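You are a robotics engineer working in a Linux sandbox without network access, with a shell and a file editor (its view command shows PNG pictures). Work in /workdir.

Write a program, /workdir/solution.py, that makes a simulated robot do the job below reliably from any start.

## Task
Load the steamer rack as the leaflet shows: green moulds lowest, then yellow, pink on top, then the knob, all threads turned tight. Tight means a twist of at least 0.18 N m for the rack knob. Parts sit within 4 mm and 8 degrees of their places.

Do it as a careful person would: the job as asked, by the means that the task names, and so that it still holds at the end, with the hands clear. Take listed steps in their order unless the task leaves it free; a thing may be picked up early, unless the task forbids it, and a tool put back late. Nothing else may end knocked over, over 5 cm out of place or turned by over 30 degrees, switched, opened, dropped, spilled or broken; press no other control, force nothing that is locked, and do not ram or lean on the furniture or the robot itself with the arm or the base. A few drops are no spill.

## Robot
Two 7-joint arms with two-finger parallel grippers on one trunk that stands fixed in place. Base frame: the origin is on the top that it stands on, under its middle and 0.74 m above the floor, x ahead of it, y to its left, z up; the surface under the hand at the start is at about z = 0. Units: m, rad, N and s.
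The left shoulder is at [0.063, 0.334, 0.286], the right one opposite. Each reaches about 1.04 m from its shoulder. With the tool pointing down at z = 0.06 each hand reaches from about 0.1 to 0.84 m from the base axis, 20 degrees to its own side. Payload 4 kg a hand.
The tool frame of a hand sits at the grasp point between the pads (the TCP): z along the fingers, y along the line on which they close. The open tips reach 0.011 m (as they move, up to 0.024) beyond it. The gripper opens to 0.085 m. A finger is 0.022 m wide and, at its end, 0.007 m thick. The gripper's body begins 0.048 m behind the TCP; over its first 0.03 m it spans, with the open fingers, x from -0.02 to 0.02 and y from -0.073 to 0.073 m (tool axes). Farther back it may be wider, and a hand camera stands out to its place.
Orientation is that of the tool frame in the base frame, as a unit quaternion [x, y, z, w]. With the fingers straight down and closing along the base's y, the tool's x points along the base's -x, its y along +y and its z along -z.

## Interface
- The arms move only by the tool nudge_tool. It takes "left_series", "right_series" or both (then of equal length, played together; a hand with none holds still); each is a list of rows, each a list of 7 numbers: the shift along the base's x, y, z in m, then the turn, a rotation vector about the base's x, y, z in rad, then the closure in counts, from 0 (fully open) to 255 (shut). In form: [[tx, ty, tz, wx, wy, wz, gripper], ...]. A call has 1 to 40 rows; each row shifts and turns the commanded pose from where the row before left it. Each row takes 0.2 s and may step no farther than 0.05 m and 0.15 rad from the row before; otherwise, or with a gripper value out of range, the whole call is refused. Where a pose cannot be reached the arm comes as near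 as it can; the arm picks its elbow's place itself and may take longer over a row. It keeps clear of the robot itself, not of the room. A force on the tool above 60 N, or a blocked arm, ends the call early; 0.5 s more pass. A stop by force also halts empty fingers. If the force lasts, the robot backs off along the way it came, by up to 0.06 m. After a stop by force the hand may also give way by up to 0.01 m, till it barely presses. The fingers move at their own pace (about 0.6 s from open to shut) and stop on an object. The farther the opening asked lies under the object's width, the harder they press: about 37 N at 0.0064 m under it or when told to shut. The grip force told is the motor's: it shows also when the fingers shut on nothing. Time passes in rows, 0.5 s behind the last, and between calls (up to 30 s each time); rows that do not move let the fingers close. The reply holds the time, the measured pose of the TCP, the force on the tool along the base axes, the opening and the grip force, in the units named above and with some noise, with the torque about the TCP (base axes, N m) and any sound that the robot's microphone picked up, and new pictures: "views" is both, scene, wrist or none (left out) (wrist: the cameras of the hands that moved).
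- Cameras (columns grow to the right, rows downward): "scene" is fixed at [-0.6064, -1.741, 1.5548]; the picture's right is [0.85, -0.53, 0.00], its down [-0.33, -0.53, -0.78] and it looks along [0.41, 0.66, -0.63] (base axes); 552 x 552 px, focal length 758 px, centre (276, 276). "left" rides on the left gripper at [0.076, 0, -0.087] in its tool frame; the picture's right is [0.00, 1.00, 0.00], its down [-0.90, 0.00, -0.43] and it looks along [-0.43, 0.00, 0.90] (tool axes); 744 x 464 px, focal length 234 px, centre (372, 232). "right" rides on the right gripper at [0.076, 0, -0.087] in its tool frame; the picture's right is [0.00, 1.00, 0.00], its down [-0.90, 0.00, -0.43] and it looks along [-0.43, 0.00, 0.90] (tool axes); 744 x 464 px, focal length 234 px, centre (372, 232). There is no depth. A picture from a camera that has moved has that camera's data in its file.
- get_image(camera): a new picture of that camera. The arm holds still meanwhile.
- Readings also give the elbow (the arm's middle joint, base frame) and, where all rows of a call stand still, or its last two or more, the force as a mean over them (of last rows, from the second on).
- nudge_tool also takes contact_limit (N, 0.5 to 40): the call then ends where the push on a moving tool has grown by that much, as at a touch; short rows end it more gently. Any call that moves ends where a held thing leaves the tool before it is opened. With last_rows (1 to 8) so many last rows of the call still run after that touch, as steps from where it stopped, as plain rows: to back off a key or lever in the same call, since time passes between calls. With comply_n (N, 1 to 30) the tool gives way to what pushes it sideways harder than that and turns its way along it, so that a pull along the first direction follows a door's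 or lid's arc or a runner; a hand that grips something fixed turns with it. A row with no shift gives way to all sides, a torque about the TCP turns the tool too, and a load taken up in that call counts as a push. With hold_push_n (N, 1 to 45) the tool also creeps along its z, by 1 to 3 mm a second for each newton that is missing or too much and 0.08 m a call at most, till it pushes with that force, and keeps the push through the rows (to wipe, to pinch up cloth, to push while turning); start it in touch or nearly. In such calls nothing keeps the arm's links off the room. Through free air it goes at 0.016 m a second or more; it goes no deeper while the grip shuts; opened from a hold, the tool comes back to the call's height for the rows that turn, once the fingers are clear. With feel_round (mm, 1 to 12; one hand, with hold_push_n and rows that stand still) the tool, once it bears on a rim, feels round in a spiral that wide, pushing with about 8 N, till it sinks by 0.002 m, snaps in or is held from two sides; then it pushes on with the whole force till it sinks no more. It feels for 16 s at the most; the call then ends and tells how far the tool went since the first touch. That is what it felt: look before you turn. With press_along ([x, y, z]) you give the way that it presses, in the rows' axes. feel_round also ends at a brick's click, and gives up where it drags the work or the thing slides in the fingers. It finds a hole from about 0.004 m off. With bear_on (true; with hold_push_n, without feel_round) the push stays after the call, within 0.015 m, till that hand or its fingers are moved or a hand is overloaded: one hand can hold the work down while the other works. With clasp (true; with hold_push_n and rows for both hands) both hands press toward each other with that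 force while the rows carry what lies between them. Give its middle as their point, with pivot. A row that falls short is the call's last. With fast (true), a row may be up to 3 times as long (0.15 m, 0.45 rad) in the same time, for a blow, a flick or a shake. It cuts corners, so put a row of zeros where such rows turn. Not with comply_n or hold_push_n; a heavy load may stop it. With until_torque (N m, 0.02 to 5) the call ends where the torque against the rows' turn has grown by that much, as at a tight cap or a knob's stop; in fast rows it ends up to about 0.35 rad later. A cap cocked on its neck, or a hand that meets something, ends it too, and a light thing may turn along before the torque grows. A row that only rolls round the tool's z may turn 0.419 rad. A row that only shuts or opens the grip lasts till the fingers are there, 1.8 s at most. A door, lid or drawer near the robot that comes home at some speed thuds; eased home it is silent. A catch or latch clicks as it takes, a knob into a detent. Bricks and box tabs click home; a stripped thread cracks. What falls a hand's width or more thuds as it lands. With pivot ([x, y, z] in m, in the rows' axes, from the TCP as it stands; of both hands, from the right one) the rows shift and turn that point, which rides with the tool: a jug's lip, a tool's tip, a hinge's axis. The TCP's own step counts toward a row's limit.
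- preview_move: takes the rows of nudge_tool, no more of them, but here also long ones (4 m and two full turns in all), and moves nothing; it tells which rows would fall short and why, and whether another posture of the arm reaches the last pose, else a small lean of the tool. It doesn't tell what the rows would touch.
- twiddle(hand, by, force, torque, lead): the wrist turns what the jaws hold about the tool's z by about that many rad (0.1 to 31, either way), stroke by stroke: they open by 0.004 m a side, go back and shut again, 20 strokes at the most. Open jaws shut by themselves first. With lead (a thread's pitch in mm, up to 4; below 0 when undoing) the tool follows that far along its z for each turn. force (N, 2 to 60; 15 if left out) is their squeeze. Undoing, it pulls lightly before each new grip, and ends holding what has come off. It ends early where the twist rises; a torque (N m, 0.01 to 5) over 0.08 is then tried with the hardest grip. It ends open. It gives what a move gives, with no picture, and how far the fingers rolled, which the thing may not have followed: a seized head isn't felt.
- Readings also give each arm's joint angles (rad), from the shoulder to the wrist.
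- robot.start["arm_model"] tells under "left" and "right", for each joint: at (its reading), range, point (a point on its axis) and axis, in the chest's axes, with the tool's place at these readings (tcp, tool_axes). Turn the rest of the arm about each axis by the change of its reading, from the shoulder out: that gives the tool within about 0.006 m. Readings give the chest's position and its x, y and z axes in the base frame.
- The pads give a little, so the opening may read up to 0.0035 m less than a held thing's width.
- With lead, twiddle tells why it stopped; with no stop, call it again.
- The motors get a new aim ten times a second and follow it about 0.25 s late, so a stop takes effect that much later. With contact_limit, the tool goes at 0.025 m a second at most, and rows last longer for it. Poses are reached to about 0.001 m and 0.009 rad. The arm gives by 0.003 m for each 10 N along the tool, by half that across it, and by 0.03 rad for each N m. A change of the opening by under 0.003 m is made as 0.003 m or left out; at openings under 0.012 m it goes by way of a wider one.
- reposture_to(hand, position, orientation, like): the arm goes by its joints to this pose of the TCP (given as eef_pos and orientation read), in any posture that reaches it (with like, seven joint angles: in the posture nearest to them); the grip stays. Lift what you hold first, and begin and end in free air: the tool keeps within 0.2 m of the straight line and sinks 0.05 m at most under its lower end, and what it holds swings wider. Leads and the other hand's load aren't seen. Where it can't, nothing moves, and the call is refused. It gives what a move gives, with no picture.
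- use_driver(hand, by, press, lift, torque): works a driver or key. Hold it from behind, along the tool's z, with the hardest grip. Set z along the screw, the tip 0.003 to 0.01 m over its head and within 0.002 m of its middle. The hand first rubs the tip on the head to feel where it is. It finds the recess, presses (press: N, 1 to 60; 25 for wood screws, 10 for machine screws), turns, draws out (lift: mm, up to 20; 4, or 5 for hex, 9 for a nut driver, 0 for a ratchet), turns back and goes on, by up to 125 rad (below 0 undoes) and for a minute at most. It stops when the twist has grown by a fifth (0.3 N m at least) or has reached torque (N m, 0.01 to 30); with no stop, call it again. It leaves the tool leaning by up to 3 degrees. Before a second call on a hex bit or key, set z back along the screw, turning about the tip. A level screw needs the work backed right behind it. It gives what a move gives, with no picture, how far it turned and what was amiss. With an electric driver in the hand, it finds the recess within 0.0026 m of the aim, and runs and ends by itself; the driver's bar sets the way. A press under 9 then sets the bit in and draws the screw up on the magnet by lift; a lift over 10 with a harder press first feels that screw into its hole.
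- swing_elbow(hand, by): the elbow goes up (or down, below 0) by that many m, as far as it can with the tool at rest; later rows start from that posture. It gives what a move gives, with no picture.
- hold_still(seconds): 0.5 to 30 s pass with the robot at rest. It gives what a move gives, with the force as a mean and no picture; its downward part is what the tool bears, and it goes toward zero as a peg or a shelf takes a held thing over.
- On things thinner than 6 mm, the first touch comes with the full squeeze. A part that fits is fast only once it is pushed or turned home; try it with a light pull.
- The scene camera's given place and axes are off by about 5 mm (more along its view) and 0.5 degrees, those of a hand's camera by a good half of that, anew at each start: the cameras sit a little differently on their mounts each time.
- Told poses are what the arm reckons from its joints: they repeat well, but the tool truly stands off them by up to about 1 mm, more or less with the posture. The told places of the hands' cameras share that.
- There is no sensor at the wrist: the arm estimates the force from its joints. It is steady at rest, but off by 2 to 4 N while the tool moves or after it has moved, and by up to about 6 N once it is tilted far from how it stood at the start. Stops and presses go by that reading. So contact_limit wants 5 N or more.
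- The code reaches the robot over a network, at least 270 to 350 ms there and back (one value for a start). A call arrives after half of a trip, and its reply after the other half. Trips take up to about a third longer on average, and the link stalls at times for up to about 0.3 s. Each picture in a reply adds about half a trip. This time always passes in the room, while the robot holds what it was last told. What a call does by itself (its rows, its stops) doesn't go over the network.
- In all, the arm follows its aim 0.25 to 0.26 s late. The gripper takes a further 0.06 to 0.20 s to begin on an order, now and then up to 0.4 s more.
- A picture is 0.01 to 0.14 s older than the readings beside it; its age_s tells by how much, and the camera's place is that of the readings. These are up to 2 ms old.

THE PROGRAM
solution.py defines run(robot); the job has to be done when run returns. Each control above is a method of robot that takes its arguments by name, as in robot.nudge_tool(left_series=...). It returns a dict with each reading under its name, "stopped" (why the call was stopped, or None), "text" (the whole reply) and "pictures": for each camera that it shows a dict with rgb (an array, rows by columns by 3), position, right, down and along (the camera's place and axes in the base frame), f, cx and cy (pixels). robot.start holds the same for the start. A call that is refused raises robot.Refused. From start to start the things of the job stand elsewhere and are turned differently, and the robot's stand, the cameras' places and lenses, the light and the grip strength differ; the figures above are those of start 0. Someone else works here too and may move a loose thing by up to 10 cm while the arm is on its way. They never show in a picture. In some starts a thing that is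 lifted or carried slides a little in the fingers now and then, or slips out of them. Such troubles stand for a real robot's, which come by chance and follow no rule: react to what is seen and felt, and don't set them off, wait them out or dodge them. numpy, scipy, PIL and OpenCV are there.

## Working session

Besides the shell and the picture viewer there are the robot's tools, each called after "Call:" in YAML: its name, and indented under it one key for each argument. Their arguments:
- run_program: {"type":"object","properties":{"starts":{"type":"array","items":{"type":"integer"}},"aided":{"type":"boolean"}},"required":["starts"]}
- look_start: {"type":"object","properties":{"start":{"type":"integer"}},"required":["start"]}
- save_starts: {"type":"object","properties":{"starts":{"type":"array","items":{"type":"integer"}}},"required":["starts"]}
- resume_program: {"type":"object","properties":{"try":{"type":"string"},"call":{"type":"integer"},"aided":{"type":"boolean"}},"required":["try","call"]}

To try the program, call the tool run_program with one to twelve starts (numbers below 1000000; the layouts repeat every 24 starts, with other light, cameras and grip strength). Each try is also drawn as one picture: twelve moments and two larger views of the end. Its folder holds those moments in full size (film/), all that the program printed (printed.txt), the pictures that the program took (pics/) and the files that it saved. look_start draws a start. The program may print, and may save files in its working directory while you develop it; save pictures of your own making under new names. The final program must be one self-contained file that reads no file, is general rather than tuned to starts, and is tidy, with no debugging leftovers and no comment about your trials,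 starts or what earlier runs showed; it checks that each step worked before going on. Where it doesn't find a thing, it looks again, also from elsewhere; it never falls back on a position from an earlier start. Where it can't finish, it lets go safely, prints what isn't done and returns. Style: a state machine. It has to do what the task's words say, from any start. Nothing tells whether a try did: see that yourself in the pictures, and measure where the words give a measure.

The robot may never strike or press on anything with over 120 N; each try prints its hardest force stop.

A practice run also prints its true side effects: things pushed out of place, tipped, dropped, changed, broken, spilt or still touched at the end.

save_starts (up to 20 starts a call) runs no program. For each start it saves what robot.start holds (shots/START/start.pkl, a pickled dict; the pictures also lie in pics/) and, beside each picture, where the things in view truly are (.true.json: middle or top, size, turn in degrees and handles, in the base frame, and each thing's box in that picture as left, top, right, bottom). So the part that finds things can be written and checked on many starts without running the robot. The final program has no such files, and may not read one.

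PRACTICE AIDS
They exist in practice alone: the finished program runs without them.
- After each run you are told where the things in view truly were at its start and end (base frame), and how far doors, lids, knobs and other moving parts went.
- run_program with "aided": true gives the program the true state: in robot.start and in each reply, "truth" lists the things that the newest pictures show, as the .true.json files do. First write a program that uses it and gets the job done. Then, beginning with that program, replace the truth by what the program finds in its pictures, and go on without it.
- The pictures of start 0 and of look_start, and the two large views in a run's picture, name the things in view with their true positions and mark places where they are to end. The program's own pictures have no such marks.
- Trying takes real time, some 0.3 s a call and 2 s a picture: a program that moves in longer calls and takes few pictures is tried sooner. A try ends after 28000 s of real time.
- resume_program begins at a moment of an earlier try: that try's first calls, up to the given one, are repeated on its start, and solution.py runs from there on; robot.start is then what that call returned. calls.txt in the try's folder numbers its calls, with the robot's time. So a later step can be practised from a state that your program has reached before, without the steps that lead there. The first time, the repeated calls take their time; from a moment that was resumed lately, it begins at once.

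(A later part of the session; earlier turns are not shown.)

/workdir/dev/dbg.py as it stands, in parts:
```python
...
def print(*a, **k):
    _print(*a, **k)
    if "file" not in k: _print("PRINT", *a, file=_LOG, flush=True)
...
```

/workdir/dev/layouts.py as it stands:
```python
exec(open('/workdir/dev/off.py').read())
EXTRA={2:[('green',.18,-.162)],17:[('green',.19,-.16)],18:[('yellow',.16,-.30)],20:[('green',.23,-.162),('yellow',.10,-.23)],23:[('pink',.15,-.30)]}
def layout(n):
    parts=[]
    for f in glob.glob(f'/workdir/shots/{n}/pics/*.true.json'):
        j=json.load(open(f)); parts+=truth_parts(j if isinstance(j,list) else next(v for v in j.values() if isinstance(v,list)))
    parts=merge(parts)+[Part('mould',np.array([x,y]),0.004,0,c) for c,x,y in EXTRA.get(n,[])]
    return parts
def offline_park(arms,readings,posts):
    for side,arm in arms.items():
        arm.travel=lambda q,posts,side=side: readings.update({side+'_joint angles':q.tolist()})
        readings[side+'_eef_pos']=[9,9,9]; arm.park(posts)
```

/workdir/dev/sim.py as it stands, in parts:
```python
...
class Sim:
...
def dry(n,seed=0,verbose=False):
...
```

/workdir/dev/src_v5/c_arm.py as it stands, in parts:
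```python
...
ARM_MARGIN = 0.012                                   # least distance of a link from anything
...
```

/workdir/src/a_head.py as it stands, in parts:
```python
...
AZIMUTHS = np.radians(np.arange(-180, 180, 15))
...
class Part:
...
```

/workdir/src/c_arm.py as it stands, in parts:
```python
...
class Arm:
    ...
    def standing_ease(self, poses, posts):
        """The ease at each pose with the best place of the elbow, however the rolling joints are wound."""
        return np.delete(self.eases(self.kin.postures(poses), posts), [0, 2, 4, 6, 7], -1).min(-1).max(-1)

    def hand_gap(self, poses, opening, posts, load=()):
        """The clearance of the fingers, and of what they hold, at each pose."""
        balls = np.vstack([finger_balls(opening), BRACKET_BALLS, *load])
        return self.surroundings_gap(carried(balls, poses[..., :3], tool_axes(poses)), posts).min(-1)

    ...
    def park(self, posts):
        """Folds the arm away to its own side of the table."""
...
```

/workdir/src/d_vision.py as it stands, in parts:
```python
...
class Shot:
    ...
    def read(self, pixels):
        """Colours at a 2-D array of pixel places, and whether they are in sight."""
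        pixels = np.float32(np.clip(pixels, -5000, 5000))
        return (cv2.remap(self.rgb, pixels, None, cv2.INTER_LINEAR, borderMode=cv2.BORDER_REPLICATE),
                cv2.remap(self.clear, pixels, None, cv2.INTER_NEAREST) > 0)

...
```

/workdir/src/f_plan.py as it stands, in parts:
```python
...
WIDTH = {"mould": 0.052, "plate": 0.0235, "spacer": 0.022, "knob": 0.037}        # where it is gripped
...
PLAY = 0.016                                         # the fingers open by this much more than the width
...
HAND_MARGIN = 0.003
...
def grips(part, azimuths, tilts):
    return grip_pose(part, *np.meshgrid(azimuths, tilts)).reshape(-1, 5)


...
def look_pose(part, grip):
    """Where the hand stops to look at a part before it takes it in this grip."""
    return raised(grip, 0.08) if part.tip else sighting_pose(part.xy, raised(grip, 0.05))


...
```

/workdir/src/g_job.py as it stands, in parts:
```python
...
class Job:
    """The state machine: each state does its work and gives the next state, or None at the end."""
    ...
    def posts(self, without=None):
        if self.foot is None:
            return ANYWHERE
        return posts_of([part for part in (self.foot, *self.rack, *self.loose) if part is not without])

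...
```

View /workdir/pics/z.png

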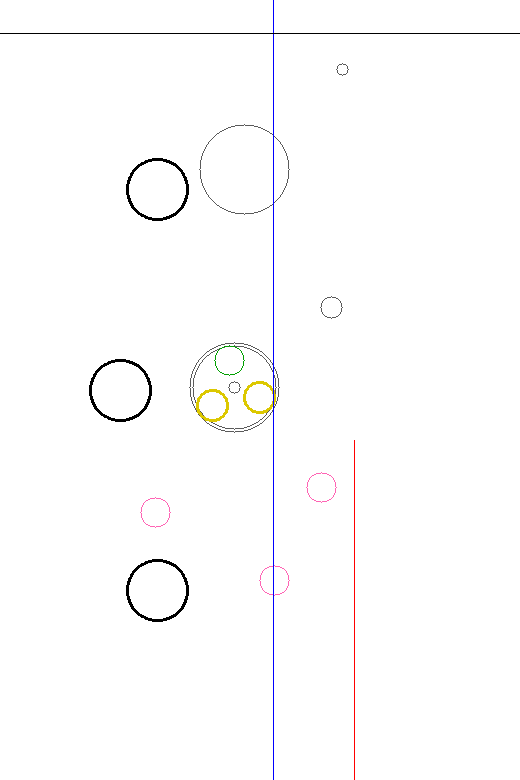

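```bash
cd /workdir; export OMP_NUM_THREADS=1; grep -A12 "plan left yellow mould \[-0.0268" runs/029_start54/log.txt | cut -c1-420; grep -B8 -A12 "^!!  carry" runs/029_start54/log.txt | cut -c1-420; cat > dev/t_6.py <<'EOF'
exec(open('/workdir/dev/sim.py').read().rsplit("if __name__",1)[0])
os.environ['UPTO']='8'; job=dry(102)
for a in job.arms.values(): a.park(job.posts())
pickle.dump(dict(q=job.robot.q,aim=job.robot.aim,readings=job.arms['left'].readings,loose=[vars(p) for p in job.loose],rack=[vars(p) for p in job.rack],vacant=[vars(p) for p in job.vacant],foot=vars(job.foot),room=vars(job.room)),open('/tmp/j6.pkl','wb'))
EOF
python3 dev/t_6.py
```

```text
  plan left yellow mould [-0.0268 -0.2469] -> [0.1471 0.0235] az 60->0 tilt 10 cost 1.20 legs 4 cpu 2.0
== approach (rack 8)
  #219 t522.1 l 1 {} pos [0.3391 0.2897 0.2056] F [0.2, -2.2, -0.8] M [0.25, 0.07, 0.15] open 0.0684 grip 0.0 q [-0.01  0.08 -0.16  2.15  0.02  0.91  0.11] stop None 
  #220 t529.4 l 32 {} pos [ 0.0031 -0.1949  0.0992] F [1.4, -0.8, -0.1] M [0.35, 0.39, 0.2] open 0.0684 grip 0.3 q [ 1.2   0.78 -0.73  1.66  0.64  0.77 -0.08] stop None 
  #221 t530.9 l other {'by': -0.026752640236028965} pos [ 0.0033 -0.1948  0.0992] F [0.3, 0.5, -0.3] M [0.13, 0.15, 0.11] open 0.0684 grip 0.0 q [ 1.1   0.87 -0.92  1.66  0.83  0.87 -0.23] stop None 
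  #222 shot s036 left
    truth near rack: [('yelmo', [0.195, -0.041, 0.082], -60.0, 0), ('yelmo', [0.225, 0.032, 0.082], -54.0, 0), ('racsp', [0.19, 0.004, 0.067], -165.0, 0), ('stepl', [0.19, 0.005, 0.09], -173.0, 0)]
  fit yellow mould n1 -> [-0.0268 -0.2439] base -0.0004 yaw -0.0 d [ 0.8  0.8 -4.4] match [0.78]
  fit yellow mould n2 -> [-0.0265 -0.2444] base -0.0008 yaw -0.0 d [ 0.3 -0.5 -0.4] match [0.68]
  fit yellow mould n1 -> [-0.0266 -0.2442] base 0.0000 yaw -0.0 d [-0.1  0.2  0. ] match [0.75]
== grasp (rack 8)
  #223 t533.2 l 5 {} pos [-0.0086 -0.2138  0.0986] F [0.6, -0.5, 0.1] M [0.26, 0.37, 0.16] open 0.0684 grip 0.1 q [ 1.14  0.9  -0.93  1.59  0.84  0.91 -0.23] stop None ['left hand out of reach, approached as far as the arm can: row 2 (row 2: the arm would meet the other arm; short by 0.008 m and 0.0 rad)']
!!  grasp Trouble('the left hand did not arrive: it fell short')
  fit yellow mould n1 -> [-0.019  -0.2493] base 0.0040 yaw -0.0 d [ 0. -0.  0.] match [0.73]
== grasp (rack 8)
  #209 t500.5 l 4 {} pos [-0.0179 -0.2424  0.0752] F [0.5, -0.2, -1.4] M [0.06, 0.25, 0.08] open 0.0688 grip 0.1 q [ 1.3   0.8  -0.61  1.73  0.87  0.5  -0.58] stop None 
  #210 t502.3 l 2 {'contact_limit': 8} pos [-0.0183 -0.2424  0.0499] F [0.7, -1.1, 0.3] M [0.32, 0.12, -0.04] open 0.0688 grip 0.0 q [ 1.33  0.84 -0.55  1.74  0.92  0.44 -0.63] stop None 
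  #211 t503.9 l 1 {} pos [-0.0178 -0.2422  0.0499] F [0.4, -0.8, 0.9] M [0.28, 0.08, -0.05] open 0.0508 grip 18.9 q [ 1.33  0.84 -0.55  1.74  0.92  0.44 -0.63] stop None 
== carry (rack 8)
  #212 t505.4 l 3 {} pos [-0.0177 -0.2425  0.0599] F [-1.2, -1.5, -1.2] M [0.23, -0.02, -0.1] open 0.0508 grip 19.5 q [ 1.32  0.82 -0.57  1.74  0.9   0.46 -0.61] stop None 
  #213 t506.8 l 3 {} pos [-0.0166 -0.242   0.0869] F [0.3, 0.4, 0.1] M [-0.01, 0.12, -0.16] open 0.0484 grip 0.0 q [ 1.28  0.78 -0.63  1.72  0.85  0.52 -0.56] stop stopped in row 3 (left hand): the held thing left the tool; the commanded pose is now the measured one ['left hand out of reach, approached as far as the arm can: row 2 (row 2: the arm would meet the other arm; short by 0.015 m and 0.0 rad)', 'stopped in r
!!  carry Trouble('the left hand did not arrive: stopped in row 3 (left hand): the held thing left the tool; the commanded pose is now the measured one')
PRINT carry: the left hand did not arrive: stopped in row 3 (left hand): the held thing left the tool; the commanded pose is now the measured one
== recover (rack 8)
  #214 t508.1 l 1 {} pos [-0.0167 -0.242   0.0867] F [0.3, 0.5, 0.2] M [0.0, 0.11, -0.18] open 0.0684 grip 0.0 q [ 1.28  0.78 -0.63  1.72  0.85  0.52 -0.56] stop None 
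  #215 t509.1 l 1 {'contact_limit': 15} pos [-0.0166 -0.2423  0.0888] F [0.4, -0.1, -0.2] M [0.09, 0.13, -0.17] open 0.0684 grip 0.0 q [ 1.28  0.78 -0.64  1.72  0.84  0.53 -0.55] stop None ['left hand out of reach, approached as far as the arm can: row 1 (row 1: the arm would meet the other arm; short by 0.011 m and 0.0 rad)']
== search (rack 8)
  #216 shot s035 left
    TRUTH NEW PLACE yellow cake mould [-0.028, -0.246, 0.017] -5.0 0
    truth near rack: [('yelmo', [0.195, -0.041, 0.082], -60.0, 0), ('yelmo', [0.225, 0.032, 0.082], -54.0, 0), ('racsp', [0.19, 0.004, 0.067], -165.0, 0), ('stepl', [0.19, 0.005, 0.09], -173.0, 0)]
  fit yellow mould n1 -> [-0.0268 -0.2469] base 0.0040 yaw 0.0 d [ 0.1 -0.7  0. ] match [0.65]
  NOTICED [('foot', [0.19, 0.006]), ('pink mould', [0.335, -0.161]), ('knob', [0.351, 0.138]), ('spacer', [0.368, 0.531]), ('pink mould', [0.257, -0.318]), ('pink mould', [0.061, -0.203]), ('plate', [0.207, 0.367]), ('yellow mould', [-0.027, -0.247])]
== choose (rack 8)
  #217 t518.1 l 34 {} pos [0.3393 0.2899 0.2056] F [0.2, -2.2, -0.8] M [0.22, 0.07, 0.15] open 0.0684 grip 0.1 q [-0.01  0.08 -0.16  2.14  0.02  0.91  0.11] stop None 
102 cpu26 t256 sw17 survey0s pL0.5 mR0.6 mR0.8 mR0.9 sL1.3 pL0.6 mR0.5 mR0.3
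```

```bash
cd /workdir; export OMP_NUM_THREADS=1; cat > dev/t_6.py <<'EOF'
exec(open('/workdir/dev/sim.py').read().rsplit("if __name__",1)[0])
def load():
    d=pickle.load(open('/tmp/j6.pkl','rb')); sim=Sim(102); job=Job(sim); sim.q,sim.aim=d['q'],d['aim']; job.arms['left'].readings.update(d['readings'])
    for s,a in job.arms.items(): a.aim=sim.aim[s]
    job.loose,job.rack,job.vacant=([Part(**p) for p in d[k]] for k in('loose','rack','vacant')); job.foot=Part(**d['foot']); vars(job.room).update(d['room']); return job
if __name__=='__main__':
    job=load(); t=[p for p in job.loose if p.name=='yellow mould'][0]; posts=job.posts(t); print(t.xy,[(p.name,p.xy) for p in job.loose])
    for arm in job.arms.values():
        print(arm.side,'   ',' '.join(f'{a:4.0f}' for a in np.degrees(AZIMUTHS)))
        for tl in (10,20,30,40,50,60):
            poses=grips(t,AZIMUTHS,np.radians([tl])); descent = poses + np.linspace(0, 0.09, 7)[:, None, None] * (0, 0, 1, 0, 0)
            g=arm.hand_gap(descent, WIDTH[t.kind] + PLAY, posts).min(0); e=arm.standing_ease(poses,posts); e2=arm.standing_ease(descent[-2],posts)
            looks=np.array([look_pose(t,k) for k in poses]); le=arm.standing_ease(looks,posts); lg=arm.hand_gap(looks,WIDTH[t.kind]+PLAY,posts)
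            print(tl,'      ',' '.join(('H' if a<HAND_MARGIN else '.')+('A' if b<0 else 'U' if b2<0 else '.')+('L' if c<0 else '.')+('G' if d<ARM_MARGIN else '.') for a,b,b2,c,d in zip(g,e,e2,le,lg)))
EOF
python3 dev/t_6.py
```

```text
[-0.019 -0.25 ] [('plate', array([0.208, 0.367])), ('spacer', array([0.37 , 0.534])), ('yellow mould', array([-0.019, -0.25 ])), ('pink mould', array([ 0.059, -0.204])), ('pink mould', array([ 0.258, -0.318])), ('pink mould', array([ 0.336, -0.162])), ('knob', array([0.352, 0.138]))]
left     -180 -165 -150 -135 -120 -105  -90  -75  -60  -45  -30  -15    0   15   30   45   60   75   90  105  120  135  150  165
10        HA.G HALG HALG HALG HALG HALG HALG HALG HALG HALG HALG HALG HALG HALG HALG HALG HALG HA.G HA.G HA.G HA.G HA.G HA.G HA.G
20        HA.. HA.. HALG HALG HALG HALG HALG HALG HALG HALG HALG HALG HALG HALG HALG HALG HALG HA.. HA.. HA.. H... H... H... HA..
30        .... H... HALG HALG HALG HALG HALG HALG HALG HALG HALG HALG HALG HALG HALG HALG HA.. H.L. .AL. HAL. H... H... H... H...
40        .... .... HALG HALG HALG HALG HALG HALG HALG HALG HALG HALG HALG HALG HALG HALG H..G .AL. .AL. .AL. .U.. .... .... ....
50        ...G .U.G HALG HALG HALG HALG HALG HALG HALG HALG HALG HALG HALG HALG HALG H..G H..G .ALG .ALG .AL. .A.. .... .... ....
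60        ...G .A.G .ALG HALG HALG HALG HALG HALG HALG HALG HALG HALG HALG HALG H.LG HA.G .A.G .ALG .ALG .ALG .ALG .... ...G ...G
right     -180 -165 -150 -135 -120 -105  -90  -75  -60  -45  -30  -15    0   15   30   45   60   75   90  105  120  135  150  165
10        .AL. .AL. HAL. HAL. HALG HALG HALG HALG HALG HALG HALG HALG HALG HALG HALG HAL. HAL. .AL. .AL. HAL. HAL. HAL. HAL. HAL.
20        .AL. .AL. HAL. HALG HALG HALG HALG HALG HALG HALG HALG HALG HALG HALG HALG HALG HAL. .AL. .AL. .AL. .A.. .A.. .A.. .AL.
30        .A.. .AL. .AL. HALG HALG HALG HALG HALG HALG HALG HALG HALG HALG HALG HALG HALG .AL. .AL. .AL. .AL. .A.. .A.. .A.. .A..
40        .... .... .ALG HALG HALG HALG HALG HALG HALG HALG HALG HALG HALG HALG HALG HALG .ALG .AL. .AL. .AL. .U.. .... .... ....
50        ...G ...G ..LG HULG HALG HALG HALG HALG HALG HALG HALG HALG HALG HALG HALG H.LG ..LG .ALG .ALG .AL. .A.. .... .... ....
60        ...G ...G ...G ..LG H.LG HALG HALG HALG HALG HALG HALG HALG HALG HALG H.LG .ALG .A.G .ALG .ALG .ALG .ALG .... ...G ...G
```

```bash
cd /workdir; export OMP_NUM_THREADS=1; rm -f pics/z.png; python3 - <<'EOF'
exec(open('/workdir/dev/off.py').read())
ims=[]
for n in (6,1,7,12):
    p=pickle.load(open(f'shots/{n}/start.pkl','rb'))['pictures']['scene']
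    F=np.column_stack([p[k] for k in('right','down','along')]); xs=np.arange(-.4,.8,.002); ys=np.arange(.8,-1.,-.002)
    G=np.dstack(np.meshgrid(xs,ys,0.)).reshape(len(ys),len(xs),3); r=(G-p['position'])@F; px=np.float32(r[...,:2]/r[...,2:]*p['f']+(p['cx'],p['cy']))
    im=cv2.remap(np.asarray(p['rgb'])[...,::-1].copy(),px,None,cv2.INTER_CUBIC)
    for x in(-.2,-.1,0): cv2.line(im,(int((x+.4)/.002),0),(int((x+.4)/.002),900),(255,255,0))
    ims.append(im[:,:420])
cv2.imwrite('pics/z.png',np.hstack(ims))
EOF
```

```text
(no output)
```

View /workdir/pics/z.png

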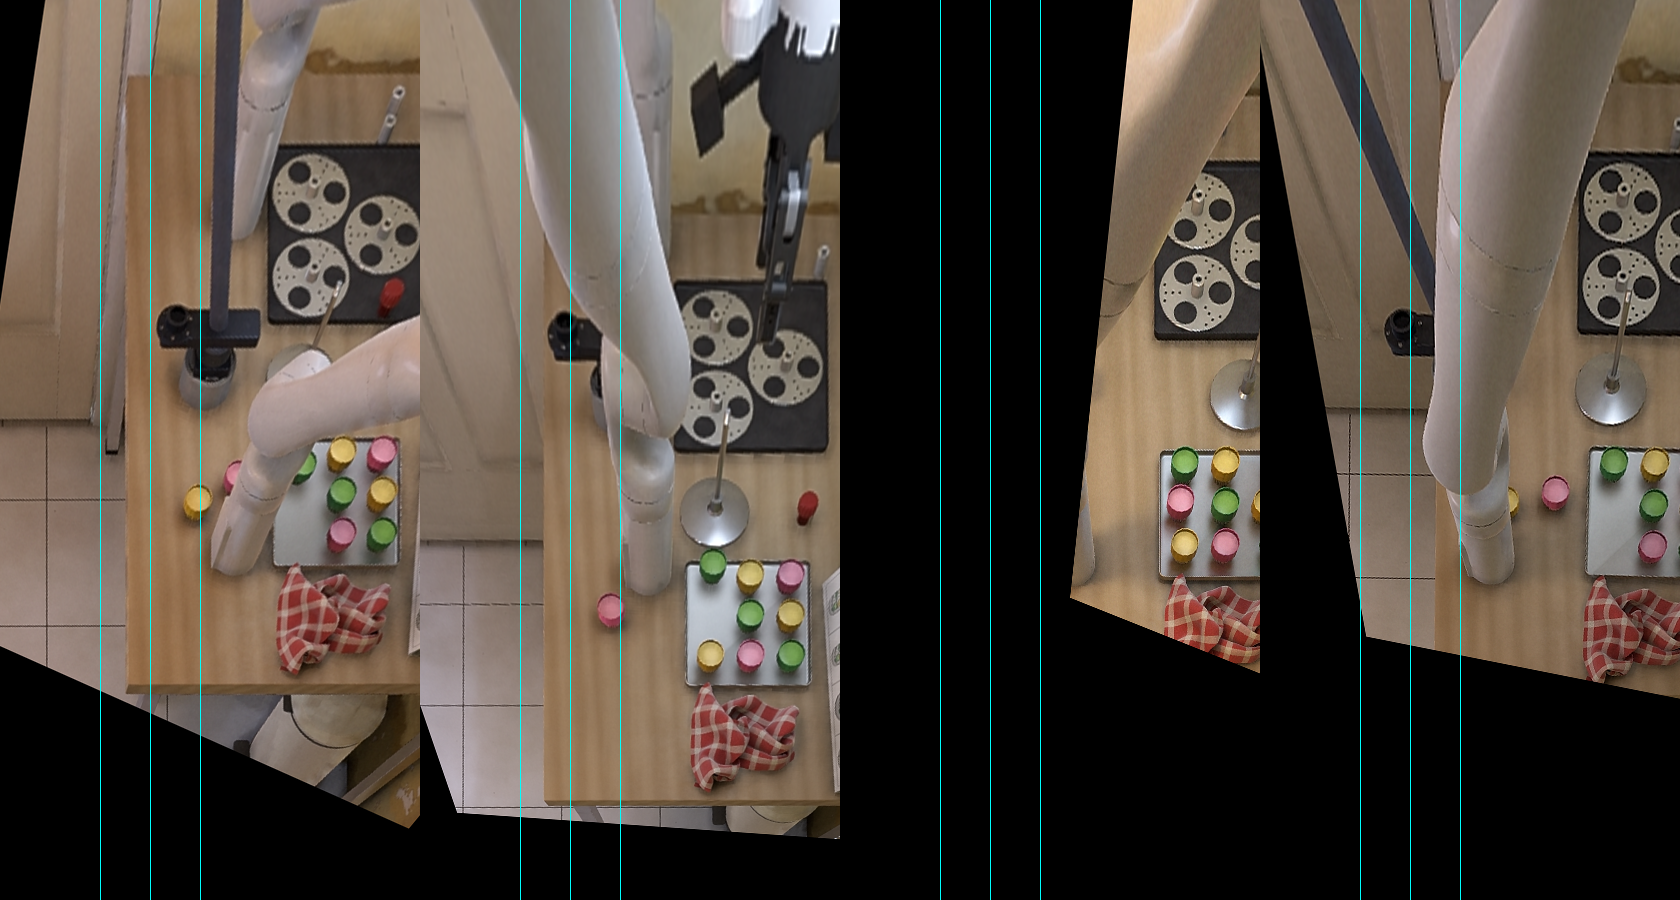

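```bash
cd /workdir; ls; ls dev; wc -l src/*.py; mkdir -p dev/src_v6; cp src/*.py dev/src_v6/
```

```text
dev
log.txt
pics
runs
shots
solution.py
src
start0
summ.py
summ2.py
ba1.py
base.py
bent.txt
dbg.py
e1.py
e10.py
e11.py
e12.py
e13.py
e14.py
e15.py
e2.py
e3.py
e4.py
e5.py
e6.py
e7.py
e8.py
e9.py
fail.py
kin0.py
layouts.py
mont.py
off.py
par.sh
show.py
sim.py
src_v1
src_v2
src_v3
src_v4
src_v5
t_30.py
t_6.py
t_ba.py
t_col.py
t_det.py
t_disc.py
t_fall.py
t_fall2.py
t_fall3.py
t_held.py
t_hue.py
t_knob.py
t_mask.py
t_plan.py
t_probe.py
t_prof.py
t_rim.py
t_rod.py
t_rod2.py
t_state.py
t_survey.py
t_tip.py
t_tip2.py
t_tip3.py
t_x.py
t_yaw.py
vis.py
why.py
  137 src/a_head.py
  213 src/b_kin.py
  445 src/c_arm.py
  167 src/d_vision.py
  148 src/e_fit.py
   56 src/e_tipped.py
  205 src/f_plan.py
  559 src/g_job.py
 1930 total
```

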